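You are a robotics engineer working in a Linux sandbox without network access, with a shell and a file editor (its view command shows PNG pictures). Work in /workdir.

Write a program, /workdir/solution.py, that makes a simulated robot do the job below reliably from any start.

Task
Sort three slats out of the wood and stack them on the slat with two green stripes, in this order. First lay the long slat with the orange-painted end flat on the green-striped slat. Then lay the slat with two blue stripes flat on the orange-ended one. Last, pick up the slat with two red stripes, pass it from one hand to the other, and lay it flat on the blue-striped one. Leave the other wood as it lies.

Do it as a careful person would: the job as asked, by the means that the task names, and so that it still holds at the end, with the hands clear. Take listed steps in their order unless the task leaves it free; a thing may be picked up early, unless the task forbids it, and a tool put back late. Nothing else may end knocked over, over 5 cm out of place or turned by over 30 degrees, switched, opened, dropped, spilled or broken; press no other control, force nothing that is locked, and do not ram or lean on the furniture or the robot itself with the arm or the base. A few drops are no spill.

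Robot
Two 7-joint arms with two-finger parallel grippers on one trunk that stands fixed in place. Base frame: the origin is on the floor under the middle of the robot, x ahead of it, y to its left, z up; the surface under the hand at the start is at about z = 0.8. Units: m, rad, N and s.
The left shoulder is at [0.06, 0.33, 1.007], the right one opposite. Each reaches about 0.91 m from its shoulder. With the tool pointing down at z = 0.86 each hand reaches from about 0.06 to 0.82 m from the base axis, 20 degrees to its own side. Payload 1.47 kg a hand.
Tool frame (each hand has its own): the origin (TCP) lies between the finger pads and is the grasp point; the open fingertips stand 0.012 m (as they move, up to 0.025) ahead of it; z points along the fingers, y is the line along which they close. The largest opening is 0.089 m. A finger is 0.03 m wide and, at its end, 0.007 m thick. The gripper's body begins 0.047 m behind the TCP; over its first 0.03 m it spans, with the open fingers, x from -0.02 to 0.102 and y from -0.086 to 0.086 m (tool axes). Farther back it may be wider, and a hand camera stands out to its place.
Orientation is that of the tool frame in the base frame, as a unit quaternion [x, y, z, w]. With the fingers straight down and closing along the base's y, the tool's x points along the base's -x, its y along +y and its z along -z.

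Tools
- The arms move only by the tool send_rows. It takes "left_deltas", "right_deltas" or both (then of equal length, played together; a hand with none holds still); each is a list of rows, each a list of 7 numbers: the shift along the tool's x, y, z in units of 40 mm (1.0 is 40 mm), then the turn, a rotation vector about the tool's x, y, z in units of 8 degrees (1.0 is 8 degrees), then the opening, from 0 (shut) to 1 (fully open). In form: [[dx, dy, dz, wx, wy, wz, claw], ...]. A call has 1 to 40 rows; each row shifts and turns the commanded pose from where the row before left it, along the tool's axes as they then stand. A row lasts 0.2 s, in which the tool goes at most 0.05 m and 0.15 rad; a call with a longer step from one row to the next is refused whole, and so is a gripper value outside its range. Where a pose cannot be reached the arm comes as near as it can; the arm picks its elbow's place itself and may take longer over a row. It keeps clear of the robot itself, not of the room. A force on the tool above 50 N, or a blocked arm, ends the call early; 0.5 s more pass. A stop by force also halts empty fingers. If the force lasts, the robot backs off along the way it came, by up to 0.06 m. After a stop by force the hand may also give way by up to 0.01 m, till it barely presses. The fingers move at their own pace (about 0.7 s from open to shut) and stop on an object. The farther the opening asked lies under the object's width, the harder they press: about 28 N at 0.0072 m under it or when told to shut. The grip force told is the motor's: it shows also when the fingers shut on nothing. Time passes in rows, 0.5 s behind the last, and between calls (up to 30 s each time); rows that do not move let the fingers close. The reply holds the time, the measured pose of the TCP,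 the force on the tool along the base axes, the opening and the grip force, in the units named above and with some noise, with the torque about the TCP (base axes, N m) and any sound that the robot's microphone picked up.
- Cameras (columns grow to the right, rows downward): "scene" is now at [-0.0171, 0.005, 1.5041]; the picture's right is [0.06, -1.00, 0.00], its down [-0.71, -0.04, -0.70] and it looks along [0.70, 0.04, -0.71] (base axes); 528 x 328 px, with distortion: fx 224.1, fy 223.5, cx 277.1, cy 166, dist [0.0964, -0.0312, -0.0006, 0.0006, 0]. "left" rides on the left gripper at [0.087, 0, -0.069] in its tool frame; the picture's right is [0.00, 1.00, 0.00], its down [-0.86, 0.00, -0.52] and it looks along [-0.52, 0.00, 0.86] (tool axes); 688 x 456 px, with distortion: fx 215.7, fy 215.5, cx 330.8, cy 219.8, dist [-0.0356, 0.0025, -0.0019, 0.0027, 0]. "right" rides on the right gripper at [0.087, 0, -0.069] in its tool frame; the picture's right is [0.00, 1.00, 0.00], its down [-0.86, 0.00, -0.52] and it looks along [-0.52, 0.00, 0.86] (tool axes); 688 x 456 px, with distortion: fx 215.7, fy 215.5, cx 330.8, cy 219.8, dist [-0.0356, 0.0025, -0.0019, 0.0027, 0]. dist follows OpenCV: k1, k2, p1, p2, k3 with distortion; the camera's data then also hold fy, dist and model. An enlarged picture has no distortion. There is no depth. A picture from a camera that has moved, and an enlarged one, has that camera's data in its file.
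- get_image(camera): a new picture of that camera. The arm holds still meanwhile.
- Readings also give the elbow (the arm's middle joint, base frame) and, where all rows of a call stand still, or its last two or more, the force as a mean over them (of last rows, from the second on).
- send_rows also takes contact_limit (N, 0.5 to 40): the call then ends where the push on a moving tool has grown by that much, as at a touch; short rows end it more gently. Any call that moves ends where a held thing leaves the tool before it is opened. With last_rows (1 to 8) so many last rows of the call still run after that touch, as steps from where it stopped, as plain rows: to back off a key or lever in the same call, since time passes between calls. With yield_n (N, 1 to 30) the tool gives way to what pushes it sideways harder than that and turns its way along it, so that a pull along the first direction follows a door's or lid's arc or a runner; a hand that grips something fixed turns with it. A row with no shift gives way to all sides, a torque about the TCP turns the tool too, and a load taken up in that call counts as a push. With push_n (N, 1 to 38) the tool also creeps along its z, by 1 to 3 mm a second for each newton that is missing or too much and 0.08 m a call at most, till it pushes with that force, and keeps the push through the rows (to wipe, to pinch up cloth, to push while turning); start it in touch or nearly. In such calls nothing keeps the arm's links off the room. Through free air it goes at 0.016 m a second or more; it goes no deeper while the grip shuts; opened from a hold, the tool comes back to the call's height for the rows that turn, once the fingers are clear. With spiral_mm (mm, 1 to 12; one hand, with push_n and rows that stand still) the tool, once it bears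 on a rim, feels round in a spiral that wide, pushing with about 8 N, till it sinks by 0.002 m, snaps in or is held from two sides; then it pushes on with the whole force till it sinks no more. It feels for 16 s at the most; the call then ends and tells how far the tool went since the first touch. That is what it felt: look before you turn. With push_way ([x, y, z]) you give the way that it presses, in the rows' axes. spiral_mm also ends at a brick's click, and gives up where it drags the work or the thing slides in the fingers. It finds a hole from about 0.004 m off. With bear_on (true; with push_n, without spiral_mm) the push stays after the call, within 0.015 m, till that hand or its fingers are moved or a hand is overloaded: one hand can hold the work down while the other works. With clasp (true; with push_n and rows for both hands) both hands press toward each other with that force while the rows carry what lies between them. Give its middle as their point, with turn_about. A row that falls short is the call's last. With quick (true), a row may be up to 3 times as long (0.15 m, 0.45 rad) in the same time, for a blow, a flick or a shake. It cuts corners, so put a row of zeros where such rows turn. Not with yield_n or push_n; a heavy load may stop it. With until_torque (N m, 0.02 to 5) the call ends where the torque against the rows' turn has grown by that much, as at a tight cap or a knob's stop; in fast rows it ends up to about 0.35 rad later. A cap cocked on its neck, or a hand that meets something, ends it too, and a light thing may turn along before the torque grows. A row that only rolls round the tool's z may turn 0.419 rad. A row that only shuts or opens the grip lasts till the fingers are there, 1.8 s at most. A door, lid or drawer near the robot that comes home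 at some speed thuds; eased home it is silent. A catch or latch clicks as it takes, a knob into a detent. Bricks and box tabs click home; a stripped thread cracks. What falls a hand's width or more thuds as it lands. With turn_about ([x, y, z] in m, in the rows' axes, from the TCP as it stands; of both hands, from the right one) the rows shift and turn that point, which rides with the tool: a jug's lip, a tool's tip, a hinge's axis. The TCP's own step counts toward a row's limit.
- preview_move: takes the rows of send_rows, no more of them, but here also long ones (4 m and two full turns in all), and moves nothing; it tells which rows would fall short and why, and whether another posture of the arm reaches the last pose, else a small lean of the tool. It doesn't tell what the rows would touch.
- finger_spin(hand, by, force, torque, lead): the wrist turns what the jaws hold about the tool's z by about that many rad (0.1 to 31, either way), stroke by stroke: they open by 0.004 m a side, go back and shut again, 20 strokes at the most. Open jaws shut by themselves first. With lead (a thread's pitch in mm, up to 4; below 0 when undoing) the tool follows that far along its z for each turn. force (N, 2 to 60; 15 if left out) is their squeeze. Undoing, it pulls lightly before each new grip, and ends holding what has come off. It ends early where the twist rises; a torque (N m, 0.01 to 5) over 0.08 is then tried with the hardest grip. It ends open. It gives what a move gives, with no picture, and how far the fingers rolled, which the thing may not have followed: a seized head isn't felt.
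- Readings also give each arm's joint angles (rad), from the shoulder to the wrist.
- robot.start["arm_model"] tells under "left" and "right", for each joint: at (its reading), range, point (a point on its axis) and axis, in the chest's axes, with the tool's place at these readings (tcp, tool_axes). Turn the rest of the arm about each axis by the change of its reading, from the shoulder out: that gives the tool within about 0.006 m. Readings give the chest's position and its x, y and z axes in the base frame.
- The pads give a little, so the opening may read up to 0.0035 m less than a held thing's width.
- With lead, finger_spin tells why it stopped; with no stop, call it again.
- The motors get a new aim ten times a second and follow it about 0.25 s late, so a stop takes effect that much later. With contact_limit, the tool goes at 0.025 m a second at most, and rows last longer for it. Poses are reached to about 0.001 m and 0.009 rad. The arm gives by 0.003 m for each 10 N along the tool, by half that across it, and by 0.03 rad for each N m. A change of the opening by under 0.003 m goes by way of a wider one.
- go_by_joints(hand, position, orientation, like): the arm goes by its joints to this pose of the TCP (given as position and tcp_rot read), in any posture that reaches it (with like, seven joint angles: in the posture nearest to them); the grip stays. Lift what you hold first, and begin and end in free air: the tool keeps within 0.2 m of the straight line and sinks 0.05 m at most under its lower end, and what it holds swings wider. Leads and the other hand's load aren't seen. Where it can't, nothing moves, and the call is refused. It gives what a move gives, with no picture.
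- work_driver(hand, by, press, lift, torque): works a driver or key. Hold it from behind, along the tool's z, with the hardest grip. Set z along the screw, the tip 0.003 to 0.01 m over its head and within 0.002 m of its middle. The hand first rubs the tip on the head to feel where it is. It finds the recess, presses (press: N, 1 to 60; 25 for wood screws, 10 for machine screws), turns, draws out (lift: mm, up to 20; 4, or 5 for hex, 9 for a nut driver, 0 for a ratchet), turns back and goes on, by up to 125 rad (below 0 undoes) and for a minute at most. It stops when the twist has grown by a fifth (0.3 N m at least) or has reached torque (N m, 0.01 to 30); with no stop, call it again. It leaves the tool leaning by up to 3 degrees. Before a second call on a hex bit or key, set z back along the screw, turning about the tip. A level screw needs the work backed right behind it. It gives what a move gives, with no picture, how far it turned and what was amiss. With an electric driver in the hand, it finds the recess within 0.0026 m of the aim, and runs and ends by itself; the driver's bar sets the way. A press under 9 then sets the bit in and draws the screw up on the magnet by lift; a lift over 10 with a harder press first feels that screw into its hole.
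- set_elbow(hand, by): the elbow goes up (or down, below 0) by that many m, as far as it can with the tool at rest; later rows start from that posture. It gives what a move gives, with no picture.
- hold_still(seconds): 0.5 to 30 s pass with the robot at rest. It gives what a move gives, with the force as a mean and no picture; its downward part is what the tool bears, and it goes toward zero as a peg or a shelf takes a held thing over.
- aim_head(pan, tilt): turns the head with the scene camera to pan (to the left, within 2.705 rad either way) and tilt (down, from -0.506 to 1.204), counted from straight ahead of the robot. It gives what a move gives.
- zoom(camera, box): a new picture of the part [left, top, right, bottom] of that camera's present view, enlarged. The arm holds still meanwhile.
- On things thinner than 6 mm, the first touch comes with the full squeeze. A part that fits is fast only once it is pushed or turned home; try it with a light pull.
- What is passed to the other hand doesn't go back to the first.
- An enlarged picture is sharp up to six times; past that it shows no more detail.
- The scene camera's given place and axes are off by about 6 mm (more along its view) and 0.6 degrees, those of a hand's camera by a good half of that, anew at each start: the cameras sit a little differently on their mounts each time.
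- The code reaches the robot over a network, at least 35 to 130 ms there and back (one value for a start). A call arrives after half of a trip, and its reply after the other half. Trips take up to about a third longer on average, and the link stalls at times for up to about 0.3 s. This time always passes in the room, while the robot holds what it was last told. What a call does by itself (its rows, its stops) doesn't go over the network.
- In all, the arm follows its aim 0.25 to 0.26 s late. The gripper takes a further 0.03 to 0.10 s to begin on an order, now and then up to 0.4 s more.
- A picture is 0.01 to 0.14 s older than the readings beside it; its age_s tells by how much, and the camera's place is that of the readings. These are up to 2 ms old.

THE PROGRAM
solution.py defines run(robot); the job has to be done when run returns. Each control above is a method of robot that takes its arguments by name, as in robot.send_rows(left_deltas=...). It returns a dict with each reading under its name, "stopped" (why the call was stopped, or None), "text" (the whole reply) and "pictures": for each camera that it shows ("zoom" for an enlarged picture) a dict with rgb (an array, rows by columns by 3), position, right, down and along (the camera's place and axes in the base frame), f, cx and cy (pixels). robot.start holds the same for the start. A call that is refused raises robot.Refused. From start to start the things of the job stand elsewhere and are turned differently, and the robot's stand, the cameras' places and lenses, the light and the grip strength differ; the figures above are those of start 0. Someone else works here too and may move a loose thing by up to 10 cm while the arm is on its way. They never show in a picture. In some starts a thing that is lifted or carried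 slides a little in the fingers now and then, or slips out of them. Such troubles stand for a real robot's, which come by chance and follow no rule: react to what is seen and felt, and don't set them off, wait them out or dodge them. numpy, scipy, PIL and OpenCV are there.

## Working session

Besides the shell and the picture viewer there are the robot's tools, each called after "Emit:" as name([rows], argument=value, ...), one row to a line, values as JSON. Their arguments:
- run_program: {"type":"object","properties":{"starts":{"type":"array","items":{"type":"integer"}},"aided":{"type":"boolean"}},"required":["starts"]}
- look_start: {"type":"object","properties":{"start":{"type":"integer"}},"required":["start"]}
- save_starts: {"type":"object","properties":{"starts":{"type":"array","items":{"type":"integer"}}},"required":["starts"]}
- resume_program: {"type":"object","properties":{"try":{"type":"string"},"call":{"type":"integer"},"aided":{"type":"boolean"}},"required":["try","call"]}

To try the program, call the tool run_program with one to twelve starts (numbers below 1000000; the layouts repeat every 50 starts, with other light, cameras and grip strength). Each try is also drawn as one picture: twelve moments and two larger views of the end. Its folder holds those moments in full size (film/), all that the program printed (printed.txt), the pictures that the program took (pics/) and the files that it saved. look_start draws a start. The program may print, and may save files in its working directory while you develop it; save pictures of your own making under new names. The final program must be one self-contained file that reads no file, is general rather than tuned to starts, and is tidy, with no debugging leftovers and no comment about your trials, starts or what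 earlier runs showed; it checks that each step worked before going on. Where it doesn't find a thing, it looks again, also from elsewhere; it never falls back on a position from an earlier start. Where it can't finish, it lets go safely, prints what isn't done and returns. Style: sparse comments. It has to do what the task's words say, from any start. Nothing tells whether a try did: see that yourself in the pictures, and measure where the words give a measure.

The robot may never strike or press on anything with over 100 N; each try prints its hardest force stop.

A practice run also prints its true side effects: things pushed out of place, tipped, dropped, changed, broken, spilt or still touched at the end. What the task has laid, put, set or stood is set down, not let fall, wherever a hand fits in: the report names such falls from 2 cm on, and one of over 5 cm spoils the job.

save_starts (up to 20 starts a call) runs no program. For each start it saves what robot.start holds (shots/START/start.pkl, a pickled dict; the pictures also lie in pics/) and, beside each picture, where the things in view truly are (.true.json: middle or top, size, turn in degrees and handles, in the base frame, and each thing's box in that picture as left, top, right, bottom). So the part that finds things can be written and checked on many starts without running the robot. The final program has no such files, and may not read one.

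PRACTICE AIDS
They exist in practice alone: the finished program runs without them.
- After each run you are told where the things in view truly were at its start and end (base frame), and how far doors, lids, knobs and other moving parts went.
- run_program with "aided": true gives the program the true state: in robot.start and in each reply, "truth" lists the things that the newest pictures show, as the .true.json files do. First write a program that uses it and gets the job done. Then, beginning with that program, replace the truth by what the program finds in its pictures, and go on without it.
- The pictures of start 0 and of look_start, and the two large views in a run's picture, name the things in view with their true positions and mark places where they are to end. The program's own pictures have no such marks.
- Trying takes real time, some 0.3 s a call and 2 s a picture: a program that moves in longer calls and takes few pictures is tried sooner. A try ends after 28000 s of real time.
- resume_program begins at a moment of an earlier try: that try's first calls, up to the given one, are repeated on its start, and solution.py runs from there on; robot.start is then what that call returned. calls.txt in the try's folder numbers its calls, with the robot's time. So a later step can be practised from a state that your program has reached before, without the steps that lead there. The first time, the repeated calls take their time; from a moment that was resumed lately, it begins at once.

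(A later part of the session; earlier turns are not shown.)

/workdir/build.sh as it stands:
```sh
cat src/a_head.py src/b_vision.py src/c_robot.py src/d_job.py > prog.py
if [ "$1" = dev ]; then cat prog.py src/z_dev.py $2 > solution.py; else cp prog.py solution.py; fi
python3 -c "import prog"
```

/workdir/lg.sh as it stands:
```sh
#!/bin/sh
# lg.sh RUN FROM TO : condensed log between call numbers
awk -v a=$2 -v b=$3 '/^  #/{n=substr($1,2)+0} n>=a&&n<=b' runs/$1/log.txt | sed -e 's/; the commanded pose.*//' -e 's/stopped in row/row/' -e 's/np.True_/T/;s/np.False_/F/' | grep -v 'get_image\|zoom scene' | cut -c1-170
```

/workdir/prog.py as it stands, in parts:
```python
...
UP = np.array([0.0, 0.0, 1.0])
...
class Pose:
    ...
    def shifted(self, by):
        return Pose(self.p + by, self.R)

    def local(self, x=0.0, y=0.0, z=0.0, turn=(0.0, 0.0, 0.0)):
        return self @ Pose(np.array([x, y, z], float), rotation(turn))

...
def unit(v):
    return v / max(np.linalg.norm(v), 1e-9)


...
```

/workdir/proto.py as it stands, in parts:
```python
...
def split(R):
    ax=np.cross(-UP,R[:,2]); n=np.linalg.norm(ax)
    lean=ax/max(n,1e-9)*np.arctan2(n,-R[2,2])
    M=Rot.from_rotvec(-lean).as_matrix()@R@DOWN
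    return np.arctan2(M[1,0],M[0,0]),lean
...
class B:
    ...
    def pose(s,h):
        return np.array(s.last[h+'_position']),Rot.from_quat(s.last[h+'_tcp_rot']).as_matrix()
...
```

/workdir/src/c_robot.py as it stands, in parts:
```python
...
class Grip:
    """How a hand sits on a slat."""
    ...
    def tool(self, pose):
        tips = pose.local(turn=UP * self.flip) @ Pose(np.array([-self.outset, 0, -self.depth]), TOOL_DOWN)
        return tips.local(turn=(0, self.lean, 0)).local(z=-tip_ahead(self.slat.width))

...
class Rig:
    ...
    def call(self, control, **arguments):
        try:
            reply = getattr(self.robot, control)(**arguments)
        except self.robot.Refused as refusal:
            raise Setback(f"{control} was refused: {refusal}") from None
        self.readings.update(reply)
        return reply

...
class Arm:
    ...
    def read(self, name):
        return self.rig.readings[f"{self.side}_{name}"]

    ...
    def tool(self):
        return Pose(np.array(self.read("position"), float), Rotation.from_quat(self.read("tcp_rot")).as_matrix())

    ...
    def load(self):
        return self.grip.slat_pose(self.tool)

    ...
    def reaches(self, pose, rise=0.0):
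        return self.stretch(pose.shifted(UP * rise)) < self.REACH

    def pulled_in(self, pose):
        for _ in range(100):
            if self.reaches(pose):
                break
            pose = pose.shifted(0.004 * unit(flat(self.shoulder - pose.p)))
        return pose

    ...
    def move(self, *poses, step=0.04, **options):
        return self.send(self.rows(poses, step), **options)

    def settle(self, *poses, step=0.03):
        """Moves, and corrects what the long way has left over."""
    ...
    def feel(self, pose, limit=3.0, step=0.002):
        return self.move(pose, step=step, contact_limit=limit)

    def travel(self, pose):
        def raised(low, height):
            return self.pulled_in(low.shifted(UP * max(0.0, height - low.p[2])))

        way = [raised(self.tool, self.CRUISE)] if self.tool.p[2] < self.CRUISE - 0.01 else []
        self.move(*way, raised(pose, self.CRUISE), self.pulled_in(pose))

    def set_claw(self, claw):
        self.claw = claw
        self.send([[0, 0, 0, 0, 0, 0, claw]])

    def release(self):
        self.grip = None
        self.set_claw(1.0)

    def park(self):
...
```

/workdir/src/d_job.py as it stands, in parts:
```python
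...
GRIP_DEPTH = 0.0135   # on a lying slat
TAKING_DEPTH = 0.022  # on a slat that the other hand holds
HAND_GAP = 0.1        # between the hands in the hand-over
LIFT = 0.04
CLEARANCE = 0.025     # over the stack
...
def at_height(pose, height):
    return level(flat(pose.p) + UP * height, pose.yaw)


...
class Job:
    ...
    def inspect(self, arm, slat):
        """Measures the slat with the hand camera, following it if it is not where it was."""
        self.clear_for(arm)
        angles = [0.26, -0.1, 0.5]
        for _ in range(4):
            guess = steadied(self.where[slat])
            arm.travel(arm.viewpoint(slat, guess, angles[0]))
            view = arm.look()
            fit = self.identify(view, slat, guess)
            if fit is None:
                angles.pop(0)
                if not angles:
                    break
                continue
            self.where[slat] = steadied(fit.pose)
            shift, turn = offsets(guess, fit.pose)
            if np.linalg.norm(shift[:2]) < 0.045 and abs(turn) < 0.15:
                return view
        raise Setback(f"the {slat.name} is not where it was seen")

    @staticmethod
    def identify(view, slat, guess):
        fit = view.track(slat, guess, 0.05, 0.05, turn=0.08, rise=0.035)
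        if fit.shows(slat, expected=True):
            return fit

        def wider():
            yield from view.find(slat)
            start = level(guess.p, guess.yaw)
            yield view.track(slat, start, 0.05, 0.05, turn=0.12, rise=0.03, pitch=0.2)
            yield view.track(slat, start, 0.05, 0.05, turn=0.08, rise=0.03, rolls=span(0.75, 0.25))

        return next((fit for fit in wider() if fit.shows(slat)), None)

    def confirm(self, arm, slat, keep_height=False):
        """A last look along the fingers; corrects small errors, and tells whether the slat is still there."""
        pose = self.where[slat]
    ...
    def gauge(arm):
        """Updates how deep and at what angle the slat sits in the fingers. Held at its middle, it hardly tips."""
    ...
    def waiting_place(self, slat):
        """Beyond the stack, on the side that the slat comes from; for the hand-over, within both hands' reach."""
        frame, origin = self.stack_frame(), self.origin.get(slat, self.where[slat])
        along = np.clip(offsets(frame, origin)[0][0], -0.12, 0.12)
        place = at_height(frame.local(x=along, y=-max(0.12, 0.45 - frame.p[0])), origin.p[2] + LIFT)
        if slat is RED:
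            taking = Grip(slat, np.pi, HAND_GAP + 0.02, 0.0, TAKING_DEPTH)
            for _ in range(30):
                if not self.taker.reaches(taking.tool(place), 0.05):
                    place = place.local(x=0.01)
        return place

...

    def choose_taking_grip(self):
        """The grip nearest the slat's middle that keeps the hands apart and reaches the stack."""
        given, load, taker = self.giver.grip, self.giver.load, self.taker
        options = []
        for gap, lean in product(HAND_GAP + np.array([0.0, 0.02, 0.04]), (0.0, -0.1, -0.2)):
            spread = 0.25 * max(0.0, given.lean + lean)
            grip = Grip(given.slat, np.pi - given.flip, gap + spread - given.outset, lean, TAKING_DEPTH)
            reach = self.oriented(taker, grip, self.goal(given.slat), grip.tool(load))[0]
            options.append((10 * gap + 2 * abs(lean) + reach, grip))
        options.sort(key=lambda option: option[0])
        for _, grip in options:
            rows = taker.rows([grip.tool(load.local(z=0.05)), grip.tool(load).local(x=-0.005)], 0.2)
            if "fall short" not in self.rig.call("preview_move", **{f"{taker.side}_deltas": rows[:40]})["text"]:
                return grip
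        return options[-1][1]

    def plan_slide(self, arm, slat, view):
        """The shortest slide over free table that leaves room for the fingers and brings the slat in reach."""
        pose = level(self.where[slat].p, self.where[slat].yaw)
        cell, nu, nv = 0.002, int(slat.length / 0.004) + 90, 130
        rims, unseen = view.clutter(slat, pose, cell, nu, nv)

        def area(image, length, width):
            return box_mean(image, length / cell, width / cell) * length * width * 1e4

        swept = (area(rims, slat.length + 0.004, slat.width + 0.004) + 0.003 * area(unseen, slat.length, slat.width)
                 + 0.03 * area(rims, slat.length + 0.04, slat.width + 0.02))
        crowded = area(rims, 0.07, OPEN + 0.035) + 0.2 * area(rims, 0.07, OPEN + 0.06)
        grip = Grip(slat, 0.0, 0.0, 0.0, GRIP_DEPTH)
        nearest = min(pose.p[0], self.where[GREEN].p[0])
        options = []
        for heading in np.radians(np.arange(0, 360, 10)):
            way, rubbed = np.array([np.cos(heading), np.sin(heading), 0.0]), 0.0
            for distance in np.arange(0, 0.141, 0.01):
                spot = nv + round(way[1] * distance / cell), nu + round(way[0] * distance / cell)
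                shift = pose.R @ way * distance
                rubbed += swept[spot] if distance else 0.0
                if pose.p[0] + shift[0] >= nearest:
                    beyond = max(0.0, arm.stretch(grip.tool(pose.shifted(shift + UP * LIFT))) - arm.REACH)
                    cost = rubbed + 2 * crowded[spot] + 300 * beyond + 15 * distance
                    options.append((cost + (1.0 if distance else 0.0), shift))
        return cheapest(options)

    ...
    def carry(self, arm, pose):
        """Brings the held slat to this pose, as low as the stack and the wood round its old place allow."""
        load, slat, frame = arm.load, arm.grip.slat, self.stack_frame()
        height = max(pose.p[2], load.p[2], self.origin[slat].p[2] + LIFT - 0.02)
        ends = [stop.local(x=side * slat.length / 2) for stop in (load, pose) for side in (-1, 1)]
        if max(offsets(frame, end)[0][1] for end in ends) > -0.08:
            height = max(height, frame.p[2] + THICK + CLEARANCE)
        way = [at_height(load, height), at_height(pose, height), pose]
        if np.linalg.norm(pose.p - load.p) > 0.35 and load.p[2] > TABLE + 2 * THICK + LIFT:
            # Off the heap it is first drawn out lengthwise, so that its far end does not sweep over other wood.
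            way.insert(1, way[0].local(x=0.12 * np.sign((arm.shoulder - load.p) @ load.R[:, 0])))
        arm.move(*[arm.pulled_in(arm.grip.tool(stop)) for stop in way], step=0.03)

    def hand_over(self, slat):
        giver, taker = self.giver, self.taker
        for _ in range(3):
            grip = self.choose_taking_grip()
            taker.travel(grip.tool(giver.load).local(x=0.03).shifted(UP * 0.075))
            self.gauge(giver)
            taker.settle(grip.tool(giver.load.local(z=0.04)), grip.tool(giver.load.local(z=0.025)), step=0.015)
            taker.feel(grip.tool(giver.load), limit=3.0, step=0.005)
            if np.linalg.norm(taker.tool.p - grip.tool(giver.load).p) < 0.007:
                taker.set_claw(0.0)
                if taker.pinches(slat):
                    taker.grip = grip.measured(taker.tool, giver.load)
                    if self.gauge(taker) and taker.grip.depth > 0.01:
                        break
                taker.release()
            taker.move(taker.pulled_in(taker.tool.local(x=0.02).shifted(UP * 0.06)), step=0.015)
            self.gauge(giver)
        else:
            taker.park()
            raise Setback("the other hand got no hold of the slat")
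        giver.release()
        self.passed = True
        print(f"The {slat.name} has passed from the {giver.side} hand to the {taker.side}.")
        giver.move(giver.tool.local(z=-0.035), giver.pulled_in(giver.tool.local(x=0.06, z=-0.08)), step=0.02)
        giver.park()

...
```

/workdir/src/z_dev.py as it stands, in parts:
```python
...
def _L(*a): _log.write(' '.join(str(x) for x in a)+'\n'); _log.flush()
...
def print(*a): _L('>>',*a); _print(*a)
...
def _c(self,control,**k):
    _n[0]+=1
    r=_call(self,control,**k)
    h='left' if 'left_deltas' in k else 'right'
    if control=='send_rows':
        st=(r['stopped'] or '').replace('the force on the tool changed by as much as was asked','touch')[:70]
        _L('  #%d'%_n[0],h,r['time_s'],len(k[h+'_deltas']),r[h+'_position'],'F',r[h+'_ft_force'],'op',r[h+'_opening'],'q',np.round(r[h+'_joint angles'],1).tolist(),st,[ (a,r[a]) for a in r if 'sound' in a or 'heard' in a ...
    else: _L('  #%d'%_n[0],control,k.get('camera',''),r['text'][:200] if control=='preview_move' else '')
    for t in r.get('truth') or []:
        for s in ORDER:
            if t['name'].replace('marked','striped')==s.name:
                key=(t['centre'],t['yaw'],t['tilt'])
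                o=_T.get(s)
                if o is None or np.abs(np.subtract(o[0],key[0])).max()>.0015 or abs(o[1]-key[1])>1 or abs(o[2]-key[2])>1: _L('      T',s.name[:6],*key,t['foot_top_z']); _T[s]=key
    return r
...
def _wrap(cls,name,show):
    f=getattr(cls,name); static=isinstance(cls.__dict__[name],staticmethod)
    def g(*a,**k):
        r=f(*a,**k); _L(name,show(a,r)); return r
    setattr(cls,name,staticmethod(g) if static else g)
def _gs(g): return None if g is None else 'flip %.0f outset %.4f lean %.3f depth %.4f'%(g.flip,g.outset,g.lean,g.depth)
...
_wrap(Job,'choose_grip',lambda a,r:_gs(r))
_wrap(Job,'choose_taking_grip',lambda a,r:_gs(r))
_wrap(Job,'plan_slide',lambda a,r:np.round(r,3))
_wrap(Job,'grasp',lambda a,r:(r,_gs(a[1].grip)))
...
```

View /workdir/m.png

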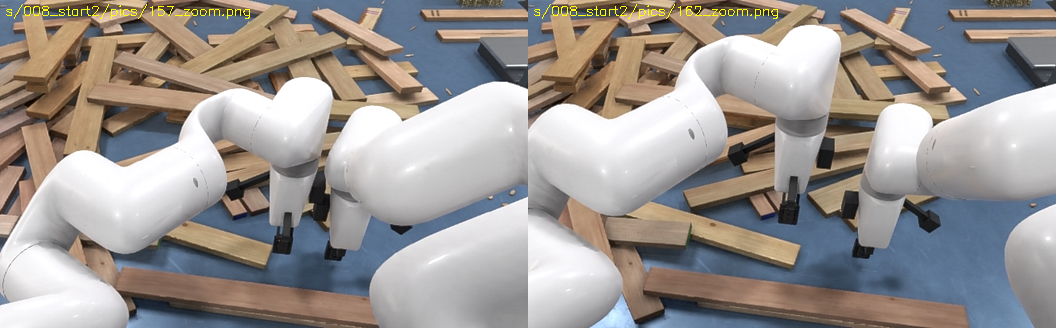

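```bash
cd /workdir && python3 - <<'E'
p='src/d_job.py'; s=open(p).read()
def rep(a,b):
    global s
    assert s.count(a)==1,(s.count(a),a)
    s=s.replace(a,b)
rep('''HAND_GAP = 0.1        # between the hands in the hand-over
''','''HAND_GAP = 0.14       # between the hands' axes at the boxes on their backs
''')
rep('''            taking = Grip(slat, np.pi, HAND_GAP + 0.02, 0.0, TAKING_DEPTH)
            for _ in range(30):
                if not self.taker.reaches(taking.tool(place), 0.05):
''','''            taking = self.taking_grip(Grip(slat, 0.0, 0.0, 0.0, GRIP_DEPTH))
            for _ in range(30):
                if not self.taker.reaches(taking.tool(place), 0.09):
''')
old=s[s.index("    def choose_taking_grip"):s.index("    def plan_slide")]
rep(old,'''    @staticmethod
    def taking_grip(given):
        """Back to back with the giver and leaning away from it, so that it comes near the slat's middle."""
        lean = -0.2
        closing = given.lean + lean
        gap = HAND_GAP + max(0.15 * closing, 0.25 * closing)
        return Grip(given.slat, np.pi - given.flip, gap - given.outset, lean, TAKING_DEPTH)

''')
old=s[s.index("        for _ in range(3):\n            grip = self.choose_taking_grip()"):s.index("            if np.linalg.norm(taker.tool.p - grip.tool(giver.load).p) < 0.007:")]
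rep(old,'''        for attempt in range(3):
            taker.travel(self.taking_grip(giver.grip).tool(giver.load).local(x=0.03).shifted(UP * 0.085))
            self.gauge(giver)
            grip = self.taking_grip(giver.grip)
            grip = replace(grip, outset=grip.outset + 0.012 * attempt)
            taker.settle(grip.tool(giver.load.local(z=0.045)), step=0.015)
            taker.feel(grip.tool(giver.load), limit=3.0, step=0.005)
''')
rep('''        way = [at_height(load, height), at_height(pose, height), pose]
''','''        way = [at_height(load, height), at_height(pose, min(height, pose.p[2] + 0.02)), pose]
''')
rep('''for stop in way], step=0.03)''','''for stop in way], step=0.035)''')
rep('''            if np.linalg.norm(shift[:2]) < 0.045 and abs(turn) < 0.15:''','''            if np.linalg.norm(shift[:2]) < 0.045 and abs(turn) < 0.15:''')
open(p,'w').write(s)

p='src/c_robot.py'; s=open(p).read()
rep('''        self.move(*way, raised(pose, self.CRUISE), self.pulled_in(pose))
''','''        self.move(*way, raised(pose, self.CRUISE), self.pulled_in(pose))
        if self.swivel() > 0.35:
            self.rig.call("set_elbow", hand=self.side, by=0.15)

    def swivel(self):
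        """How far the elbow has drifted sideways round the line from shoulder to wrist."""
        line = unit(self.tool.local(z=-0.247).p - self.shoulder)
        out = np.array(self.read("elbow")) - self.shoulder
        return np.arccos(np.clip(unit(np.cross(line, out)) @ unit(np.cross(line, UP)), -1, 1))
''')
open(p,'w').write(s)
p='src/z_dev.py'; s=open(p).read()
rep("_wrap(Job,'choose_taking_grip',lambda a,r:_gs(r))\n","")
rep("""    else: _L('  #%d'%_n[0],control,k.get('camera',''),r['text'][:200] if control=='preview_move' else '')""",
"""    elif control=='set_elbow':
        a=getattr(self,k['hand']); _L('  #%d'%_n[0],control,r['time_s'],r[a.side+'_position'],'q',np.round(r[a.side+'_joint angles'],1).tolist(),'swivel %.2f'%a.swivel(),r['stopped'] or '')
    else: _L('  #%d'%_n[0],control,k.get('camera',''))""")
open(p,'w').write(s)
E
sh build.sh dev
cat > summ.py <<'E'
"""Summary of dev logs: forces, slides, incidents."""
import re,sys,glob,numpy as np
for d in sorted(sum((glob.glob('runs/'+a+'*') for a in sys.argv[1:]),[]),key=lambda d:(d[:8],int(d.split('start')[1]))):
    L=open(d+'/log.txt').read().split('\n'); out=[]; q=[]; n=0; T={}
    for l in L:
        m=re.match(r'  #(\d+) (left|right) ([\d.]+) \d+ (\[.*?\]) F (\[.*?\]) op ([\d.]+) q (\[.*?\]) (.*)',l)
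        if m:
            n=int(m[1]); F=np.linalg.norm(eval(m[5])); q.append(eval(m[7]))
            if F>11: out.append('#%d F%.0f'%(n,F))
            if m[8].strip() and 'touch;' not in m[8]: out.append('#%d %s'%(n,m[8][:70]))
        if l.startswith('>>') and 'lies on' not in l and 'passed' not in l: out.append('#%d %s'%(n,l[3:]))
        if l.startswith('plan_slide'):
            v=np.linalg.norm([float(x) for x in l[12:-1].split()])
            if v: out.append('drag%.0f'%(v*1000))
        m=re.match(r"gauge \((\S+), '.*lean (\S+) depth (\S+)'",l)
        if m and (float(m[3])<.0105 or 'False' in m[1]): out.append('d%.1f%s'%(float(m[3])*1000,'?' if 'False' in m[1] else ''))
        if l.startswith('confirm False') or l.startswith("grasp ('b"): out.append('#%d %s'%(n,l[:18]))
    q=np.abs(q).max(0)
    print(d[5:],'qmax',q[[0,2,4,6]],'elb',sum('set_elbow' in l for l in L),'|',', '.join(out))
E
```

```text
(no output)
```

Emit:
run_program(starts=[0,2,3,5,7,8], aided=true)

```text
start 0: the program ran to its end; ended at 212 s after 123 calls; force stops 0; side effects: none; picture: runs/009_start0/film.png
truly, at the start (base frame, m): orange-ended slat middle [0.707, 0.443, 0.853], turned 25.0 degrees; green-marked slat middle [0.404, -0.101, 0.807], turned 79.0 degrees; blue-marked slat middle [0.714, -0.332, 0.807], turned -67.0 degrees; red-marked slat middle [0.772, -0.291, 0.807], turned -67.0 degrees; wooden slat middle [0.518, 0.613, 0.808], turned -7.0 degrees; wooden slat middle [0.574, 0.671, 0.808], turned -6.0 degrees; wooden slat middle [0.562, 0.548, 0.808], turned -7.0 degrees; white-ended offcut middle [0.604, 0.563, 0.823], turned -98.0 degrees; wooden offcut middle [0.523, 0.388, 0.807], turned 16.0 degrees; wooden slat middle [0.566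, 0.406, 0.822], turned 17.0 degrees; wooden offcut middle [0.694, -0.02, 0.807], turned 23.0 degrees; blue-ended offcut middle [0.678, 0.025, 0.807], turned 22.0 degrees; wooden slat middle [0.592, 0.16, 0.816], turned -112.0 degrees
truly, at the end (base frame, m): orange-ended slat middle [0.403, -0.107, 0.822], turned 80.0 degrees; green-marked slat middle [0.404, -0.101, 0.807], turned 79.0 degrees; blue-marked slat middle [0.405, -0.105, 0.837], turned -101.0 degrees; red-marked slat middle [0.405, -0.104, 0.852], turned -100.0 degrees; wooden slat middle [0.518, 0.613, 0.808], turned -7.0 degrees; wooden slat middle [0.562, 0.548, 0.808], turned -7.0 degrees; wooden slat middle [0.574, 0.671, 0.808], turned -6.0 degrees; white-ended offcut middle [0.604, 0.563, 0.823], turned -98.0 degrees; wooden slat middle [0.566, 0.406, 0.822], turned 17.0 degrees; wood crumb middle [0.634, -0.539, 0.802], turned -68.0 degrees
The orange-ended slat lies on the green-striped slat.
The blue-striped slat lies on the orange-ended slat.
The red-striped slat has passed from the right hand to the left.
The red-striped slat lies on the blue-striped slat.

start 2: the program ran to its end; ended at 365 s after 216 calls; force stops 0; side effects: none; picture: runs/009_start2/film.png
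truly, at the start (base frame, m): orange-ended slat middle [0.757, 0.343, 0.853], turned 25.0 degrees; green-marked slat middle [0.463, -0.135, 0.807], turned 81.0 degrees; blue-marked slat middle [0.764, -0.432, 0.807], turned -67.0 degrees; red-marked slat middle [0.822, -0.391, 0.807], turned -67.0 degrees; wooden slat middle [0.568, 0.513, 0.808], turned -7.0 degrees; wooden slat middle [0.624, 0.571, 0.808], turned -6.0 degrees; wooden slat middle [0.612, 0.448, 0.808], turned -7.0 degrees; white-ended offcut middle [0.654, 0.463, 0.823], turned -98.0 degrees; wooden slat middle [0.642, 0.06, 0.816], turned -112.0 degrees; blue-ended offcut middle [0.728, -0.075, 0.807], turned 22.0 degrees; wooden offcut middle [0.744, -0.12, 0.807], turned 23.0 degrees; wooden slat middle [0.632, 0.855, 0.829], turned -172.0 degrees; wooden slat middle [0.594, 0.898, 0.829], turned -172.0 degrees; wooden slat middle [0.636, 0.872, 0.83], turned -172.0 degrees; wooden slat middle [0.797, -0.142, 0.822], turned -69.0 degrees; wooden slat middle [0.615, 0.918, 0.829], turned -172.0 degrees
truly, at the end (base frame, m): orange-ended slat middle [0.459, -0.136, 0.822], turned 81.0 degrees; green-marked slat middle [0.463, -0.135, 0.807], turned 81.0 degrees; blue-marked slat middle [0.463, -0.133, 0.837], turned -100.0 degrees; red-marked slat middle [0.463, -0.132, 0.852], turned -99.0 degrees; wooden slat middle [0.568, 0.513, 0.808], turned -7.0 degrees; wooden slat middle [0.624, 0.571, 0.808], turned -6.0 degrees; wooden slat middle [0.612, 0.448, 0.808], turned -7.0 degrees
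Trying again: the orange-ended slat slipped out of the left hand.
The orange-ended slat lies on the green-striped slat.
Trying again: the blue-striped slat slipped out of the right hand.
The blue-striped slat lies on the orange-ended slat.
Trying again: the red-striped slat slipped out of the right hand.
The red-striped slat has passed from the right hand to the left.
The red-striped slat lies on the blue-striped slat.

start 3: the program ran to its end; ended at 226 s after 129 calls; force stops 0; side effects: none; picture: runs/009_start3/film.png
truly, at the start (base frame, m): orange-ended slat middle [0.757, 0.393, 0.853], turned 25.0 degrees; green-marked slat middle [0.398, -0.167, 0.807], turned 93.0 degrees; blue-marked slat middle [0.764, -0.382, 0.807], turned -67.0 degrees; red-marked slat middle [0.822, -0.341, 0.807], turned -67.0 degrees; blue-ended offcut middle [0.728, -0.025, 0.807], turned 22.0 degrees; wooden offcut middle [0.744, -0.07, 0.807], turned 23.0 degrees; wooden slat middle [0.642, 0.11, 0.816], turned -112.0 degrees; wooden slat middle [0.568, 0.563, 0.808], turned -7.0 degrees; wooden slat middle [0.797, -0.092, 0.822], turned -69.0 degrees; wooden slat middle [0.624, 0.621, 0.808], turned -6.0 degrees; wooden slat middle [0.612, 0.498, 0.808], turned -7.0 degrees; green-ended offcut middle [0.622, 0.201, 0.835], turned -96.0 degrees; white-ended offcut middle [0.654, 0.513, 0.823], turned -98.0 degrees
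truly, at the end (base frame, m): orange-ended slat middle [0.399, -0.169, 0.822], turned 94.0 degrees; green-marked slat middle [0.398, -0.167, 0.807], turned 93.0 degrees; blue-marked slat middle [0.4, -0.169, 0.837], turned -86.0 degrees; red-marked slat middle [0.401, -0.17, 0.852], turned -87.0 degrees; wooden slat middle [0.568, 0.563, 0.808], turned -7.0 degrees; wooden slat middle [0.624, 0.621, 0.808], turned -6.0 degrees; wooden slat middle [0.612, 0.498, 0.808], turned -7.0 degrees; white-ended offcut middle [0.654, 0.513, 0.823], turned -98.0 degrees
The orange-ended slat lies on the green-striped slat.
The blue-striped slat lies on the orange-ended slat.
The red-striped slat has passed from the right hand to the left.
The red-striped slat lies on the blue-striped slat.

start 5: the program ran to its end; ended at 229 s after 126 calls; force stops 0; side effects: none; picture: runs/009_start5/film.png
truly, at the start (base frame, m): orange-ended slat middle [0.707, 0.343, 0.853], turned 25.0 degrees; green-marked slat middle [0.368, -0.134, 0.807], turned 105.0 degrees; blue-marked slat middle [0.714, -0.432, 0.807], turned -67.0 degrees; red-marked slat middle [0.772, -0.391, 0.807], turned -67.0 degrees; wooden slat middle [0.518, 0.513, 0.808], turned -7.0 degrees; wooden slat middle [0.574, 0.571, 0.808], turned -6.0 degrees; wooden slat middle [0.562, 0.448, 0.808], turned -7.0 degrees; white-ended offcut middle [0.604, 0.463, 0.823], turned -98.0 degrees; wooden offcut middle [0.694, -0.12, 0.807], turned 23.0 degrees; blue-ended offcut middle [0.678, -0.075, 0.807], turned 22.0 degrees; wooden slat middle [0.592, 0.06, 0.816], turned -112.0 degrees; wooden slat middle [0.582, 0.855, 0.829], turned -172.0 degrees; wooden slat middle [0.747, -0.142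, 0.822], turned -69.0 degrees; wooden slat middle [0.544, 0.898, 0.829], turned -172.0 degrees; wooden slat middle [0.586, 0.872, 0.83], turned -172.0 degrees; wooden slat middle [0.565, 0.918, 0.829], turned -172.0 degrees
truly, at the end (base frame, m): orange-ended slat middle [0.368, -0.135, 0.822], turned -75.0 degrees; green-marked slat middle [0.368, -0.134, 0.807], turned 105.0 degrees; blue-marked slat middle [0.367, -0.133, 0.837], turned -75.0 degrees; red-marked slat middle [0.367, -0.129, 0.852], turned -75.0 degrees; wooden slat middle [0.518, 0.513, 0.808], turned -7.0 degrees; wooden slat middle [0.574, 0.571, 0.808], turned -6.0 degrees; wooden slat middle [0.562, 0.448, 0.808], turned -7.0 degrees; white-ended offcut middle [0.604, 0.463, 0.823], turned -98.0 degrees; wood crumb middle [0.634, -0.639, 0.802], turned -68.0 degrees
The orange-ended slat lies on the green-striped slat.
The blue-striped slat lies on the orange-ended slat.
The red-striped slat has passed from the right hand to the left.
The red-striped slat lies on the blue-striped slat.

start 7: the program ran to its end; ended at 183 s after 97 calls; force stops 0; side effects: none; picture: runs/009_start7/film.png
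truly, at the start (base frame, m): orange-ended slat middle [0.707, 0.443, 0.853], turned 25.0 degrees; green-marked slat middle [0.37, -0.123, 0.807], turned 71.0 degrees; blue-marked slat middle [0.714, -0.332, 0.807], turned -67.0 degrees; red-marked slat middle [0.772, -0.291, 0.807], turned -67.0 degrees; wooden slat middle [0.518, 0.613, 0.808], turned -7.0 degrees; wooden slat middle [0.574, 0.671, 0.808], turned -6.0 degrees; wooden slat middle [0.562, 0.548, 0.808], turned -7.0 degrees; wooden slat middle [0.592, 0.16, 0.816], turned -112.0 degrees; white-ended offcut middle [0.604, 0.563, 0.823], turned -98.0 degrees; blue-ended offcut middle [0.678, 0.025, 0.807], turned 22.0 degrees; wooden offcut middle [0.694, -0.02, 0.807], turned 23.0 degrees
truly, at the end (base frame, m): orange-ended slat middle [0.46, -0.116, 0.807], turned 73.0 degrees; green-marked slat middle [0.384, -0.126, 0.807], turned 72.0 degrees; blue-marked slat middle [0.714, -0.332, 0.807], turned -67.0 degrees; red-marked slat middle [0.772, -0.291, 0.807], turned -67.0 degrees; wooden slat middle [0.518, 0.613, 0.808], turned -7.0 degrees; wooden slat middle [0.562, 0.548, 0.808], turned -7.0 degrees; wooden slat middle [0.574, 0.671, 0.808], turned -6.0 degrees; white-ended offcut middle [0.604, 0.563, 0.823], turned -98.0 degrees; wooden slat middle [0.566, 0.406, 0.822], turned 17.0 degrees; wood crumb middle [0.634, -0.538, 0.802], turned -68.0 degrees; wood crumb middle [0.654, -0.594, 0.802], turned 63.0 degrees
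Trying again: the orange-ended slat slipped out of the left hand.
Trying again: the right arm was stopped: stopped in row 1 (right hand): the held thing left the tool; the commanded pose is now the measured one.
Giving up: the orange-ended slat is nowhere to be seen.
Not done: the orange-ended slat is not on the green-striped slat.
Not done: the blue-striped slat is not on the orange-ended slat.
Not done: the red-striped slat is not on the blue-striped slat.

start 8: the program ran to its end; ended at 240 s after 141 calls; force stops 0; side effects: none; picture: runs/009_start8/film.png
truly, at the start (base frame, m): orange-ended slat middle [0.757, 0.443, 0.853], turned 25.0 degrees; green-marked slat middle [0.412, -0.097, 0.807], turned 102.0 degrees; blue-marked slat middle [0.764, -0.332, 0.807], turned -67.0 degrees; red-marked slat middle [0.822, -0.291, 0.807], turned -67.0 degrees; wooden slat middle [0.568, 0.613, 0.808], turned -7.0 degrees; wooden slat middle [0.642, 0.16, 0.816], turned -112.0 degrees; wooden slat middle [0.624, 0.671, 0.808], turned -6.0 degrees; wooden slat middle [0.612, 0.548, 0.808], turned -7.0 degrees; blue-ended offcut middle [0.728, 0.025, 0.807], turned 22.0 degrees; wooden offcut middle [0.744, -0.02, 0.807], turned 23.0 degrees; white-ended offcut middle [0.654, 0.563, 0.823], turned -98.0 degrees; green-ended offcut middle [0.622, 0.252, 0.835], turned -96.0 degrees
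truly, at the end (base frame, m): orange-ended slat middle [0.414, -0.1, 0.822], turned 102.0 degrees; green-marked slat middle [0.412, -0.097, 0.807], turned 102.0 degrees; blue-marked slat middle [0.414, -0.099, 0.837], turned -78.0 degrees; red-marked slat middle [0.414, -0.099, 0.852], turned -78.0 degrees; wooden slat middle [0.568, 0.613, 0.808], turned -7.0 degrees; wooden slat middle [0.612, 0.548, 0.808], turned -7.0 degrees; wooden slat middle [0.624, 0.671, 0.808], turned -6.0 degrees; white-ended offcut middle [0.654, 0.563, 0.823], turned -98.0 degrees; wooden offcut middle [0.573, 0.388, 0.807], turned 16.0 degrees; wooden slat middle [0.616, 0.406, 0.822], turned 17.0 degrees
The orange-ended slat lies on the green-striped slat.
The blue-striped slat lies on the orange-ended slat.
The red-striped slat has passed from the right hand to the left.
The red-striped slat lies on the blue-striped slat.
```

```bash
cd /workdir && python3 summ.py 009; ./lg.sh 009_start7 25 62 | cut -c1-150
```

```text
009_start0 qmax [0.8 0.6 0.3 2.3] elb 0 | drag40, drag40
009_start2 qmax [0.8 0.8 0.5 2.3] elb 3 | #28 stopped in row 16 (left hand): the held thing left the tool; the comma, #28 Trying again: the orange-ended slat slipped out of the left hand., #63 confirm False, drag50, #121 stopped in row 9 (right hand): the held thing left the tool; the comma, #121 Trying again: the blue-striped slat slipped out of the right hand., drag60, #175 Trying again: the red-striped slat slipped out of the right hand.
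009_start3 qmax [0.9 0.8 0.5 2.7] elb 7 | d6.2, d5.7, drag40, drag60, d6.5
009_start5 qmax [1.2 1.2 0.6 2.8] elb 4 | drag40, drag40
009_start7 qmax [1.3 1.1 0.5 2.5] elb 3 | d7.9, #31 stopped in row 7 (left hand): the held thing left the tool; the comman, #31 Trying again: the orange-ended slat slipped out of the left hand., #48 stopped in row 1 (right hand): the held thing left the tool; the comma, #48 Trying again: the right arm was stopped: stopped in row 1 (right hand): the held thing left the tool; the commanded pose is now the measured one., #93 Giving up: the orange-ended slat is nowhere to be seen., #97 Not done: the orange-ended slat is not on the green-striped slat., #97 Not done: the blue-striped slat is not on the orange-ended slat., #97 Not done: the red-striped slat is not on the blue-striped slat.
009_start8 qmax [0.8 0.7 0.4 2.8] elb 1 | drag50, drag60, d22.2?, d20.8?, d21.7?
_best orange n7 [0.7    0.4395 0.8538] yaw -155.5 pitch 0.0 roll -0.0 sides 1.00 ends 0 mark 0.00 sc 0.87
align_camera [-2.76004777e-05 -4.46575978e-04 -7.05991471e-03]
grasp ('held', 'flip 0 outset -0.0014 lean -0.004 depth 0.0132')
  #26 left 54.0 4 [0.7082, 0.4439, 0.9092] F [-0.5, -0.4, -1.8] op 0.0551 q [-0.2, 0.7, 0.0, 1.2, -0.0, 1.2, 0.3]  
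      T orange [0.708, 0.444, 0.893] 24.0 2 [0.885, 0.902]
_best orange n9 [0.7008 0.4414 0.9005] yaw -156.0 pitch -0.1 roll -0.1 sides 0.67 ends 0 mark 0.00 sc 0.68
_best orange n99 [0.7218 0.447  0.9093] yaw -156.9 pitch -4.6 roll -0.2 sides 1.00 ends 0 mark 0.00 sc 0.77
gauge (T, 'flip 0 outset -0.0014 lean -0.082 depth 0.0207')
  #28 left 60.1 19 [0.5199, -0.05, 0.9034] F [0.0, 0.5, -1.8] op 0.0551 q [0.5, 0.5, 0.2, 1.6, -0.0, 1.0, 1.9]  
      T orange [0.52, -0.051, 0.881] 70.0 5 [0.851, 0.911]
_best green- n3 [ 0.3675 -0.1226  0.815 ] yaw -109.0 pitch -0.0 roll 0.0 sides 1.00 ends 2 mark 1.00 sc 2.14
check_base [ 0.3674 -0.1225  0.815 ] yaw -109.3 pitch 0.0 roll 0.0
_best orange n9 [ 0.5166 -0.0369  0.909 ] yaw -108.0 pitch 0.0 roll 0.2 sides 0.71 ends 0 mark 0.00 sc 0.68
_best orange n99 [ 0.5135 -0.0647  0.8908] yaw -109.5 pitch 4.9 roll 0.2 sides 1.00 ends 0 mark 0.00 sc 0.85
gauge (T, 'flip 0 outset -0.0014 lean 0.002 depth 0.0079')
  #31 left 63.7 7 [0.3943, -0.1122, 0.8926] F [-1.8, -1.0, -1.6] op 0.0002 q [0.7, 0.4, 0.2, 1.8, -0.1, 1.0, 2.2] row 7 (left hand): the held thing le
      T orange [0.44, -0.112, 0.815] 73.0 17 [0.8, 0.83]
  #32 hold_still 
>> Trying again: the orange-ended slat slipped out of the left hand.
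  #33 left 70.1 22 [0.3, 0.599, 1.0761] F [0.6, 0.0, 0.0] op 0.0885 q [0.2, -0.6, -0.7, 2.1, -0.4, 1.5, 1.2]  
  #34 set_elbow 71.4 [0.3001, 0.5986, 1.0764] q [-0.4, -0.4, -0.4, 2.1, -0.2, 1.4, 1.0] swivel 0.21 
_best orange n485 [ 0.4325 -0.1104  0.8227] yaw -106.6 pitch -0.1 roll 0.1 sides 0.89 ends 2 mark 0.00 sc 1.31
  #36 right 81.8 14 [0.4296, -0.109, 1.0699] F [-0.9, -0.5, 0.4] op 0.0885 q [-0.1, -0.2, 0.6, 1.9, 0.1, 1.4, 0.7]  
_best orange n117 [ 0.4436 -0.1009  0.8285] yaw -106.9 pitch -0.2 roll -0.0 sides 0.95 ends 2 mark 0.00 sc 1.36
choose_grip flip 0 outset 0.0000 lean 0.000 depth 0.0135
  #38 right 87.0 14 [0.4454, -0.101, 0.9131] F [0.7, 0.2, -0.3] op 0.0885 q [0.1, -0.0, 0.5, 2.2, 0.0, 0.9, -0.7]  
_best orange n25 [ 0.441  -0.1027  0.8164] yaw -106.8 pitch -0.0 roll -0.0 sides 0.94 ends 0 mark 0.00 sc 1.03
confirm True
  #40 right 89.5 6 [0.4402, -0.1004, 0.8655] F [0.4, 0.1, -0.5] op 0.0002 q [0.1, 0.1, 0.5, 2.3, -0.0, 0.8, -0.7]  
  #41 right 90.5 2 [0.4431, -0.1004, 0.8525] F [-0.9, -0.4, -0.6] op 0.0002 q [0.1, 0.1, 0.5, 2.3, -0.1, 0.8, -0.7]  
  #42 right 91.9 12 [0.4427, -0.1002, 0.8487] F [-0.1, -0.1, 0.5] op 0.0002 q [0.1, 0.1, 0.5, 2.3, -0.1, 0.8, -0.7] row 4 (right hand): touch
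  #43 right 92.8 2 [0.4411, -0.1002, 0.8589] F [-0.3, -0.8, 0.1] op 0.0002 q [0.1, 0.1, 0.5, 2.3, -0.1, 0.8, -0.7]  
  #44 right 94.2 1 [0.4414, -0.1001, 0.8585] F [0.6, 0.4, -0.8] op 0.089 q [0.1, 0.1, 0.5, 2.3, -0.1, 0.8, -0.7]  
_best orange n25 [ 0.4421 -0.1005  0.8164] yaw -106.9 pitch -0.0 roll 0.0 sides 1.00 ends 0 mark 0.00 sc 1.06
confirm True
  #46 right 96.3 1 [0.442, -0.0999, 0.8507] F [1.2, 0.5, -0.4] op 0.089 q [0.1, 0.1, 0.5, 2.3, -0.1, 0.8, -0.7]  
  #47 right 97.9 5 [0.4425, -0.101, 0.8322] F [0.4, -0.3, 0.5] op 0.089 q [0.1, 0.1, 0.5, 2.3, -0.1, 0.7, -0.7]  
  #48 right 99.4 1 [0.4458, -0.0989, 0.8403] F [0.1, 0.3, 0.2] op 0.0 q [0.1, 0.1, 0.5, 2.3, -0.1, 0.7, -0.7] row 1 (right hand): the held thing left 
      T orange [0.46, -0.116, 0.807] 73.0 0 [0.8, 0.815]
      T green- [0.384, -0.126, 0.807] 72.0 0 [0.8, 0.815]
>> Trying again: the right arm was stopped: row 1 (right hand): the held thing left the tool
  #49 right 105.4 27 [0.299, -0.6001, 1.0763] F [-0.2, 0.3, -0.7] op 0.0889 q [-0.8, -0.4, -0.0, 2.1, 0.0, 1.4, 0.8]  
_best orange n291 [ 0.4543 -0.1119  0.821 ] yaw -107.1 pitch 0.3 roll -0.3 sides 1.00 ends 1 mark 0.00 sc 1.59
_best orange n125 [0.8029 0.6701 0.8893] yaw -68.4 pitch 0.1 roll -0.1 sides 0.43 ends 1 mark 0.00 sc 0.24
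_best orange n99 [1.2276 0.2524 0.8162] yaw 131.4 pitch -0.1 roll -0.2 sides 0.44 ends 1 mark 0.12 sc 0.64
  #57 aim_head 
  #61 aim_head 
```

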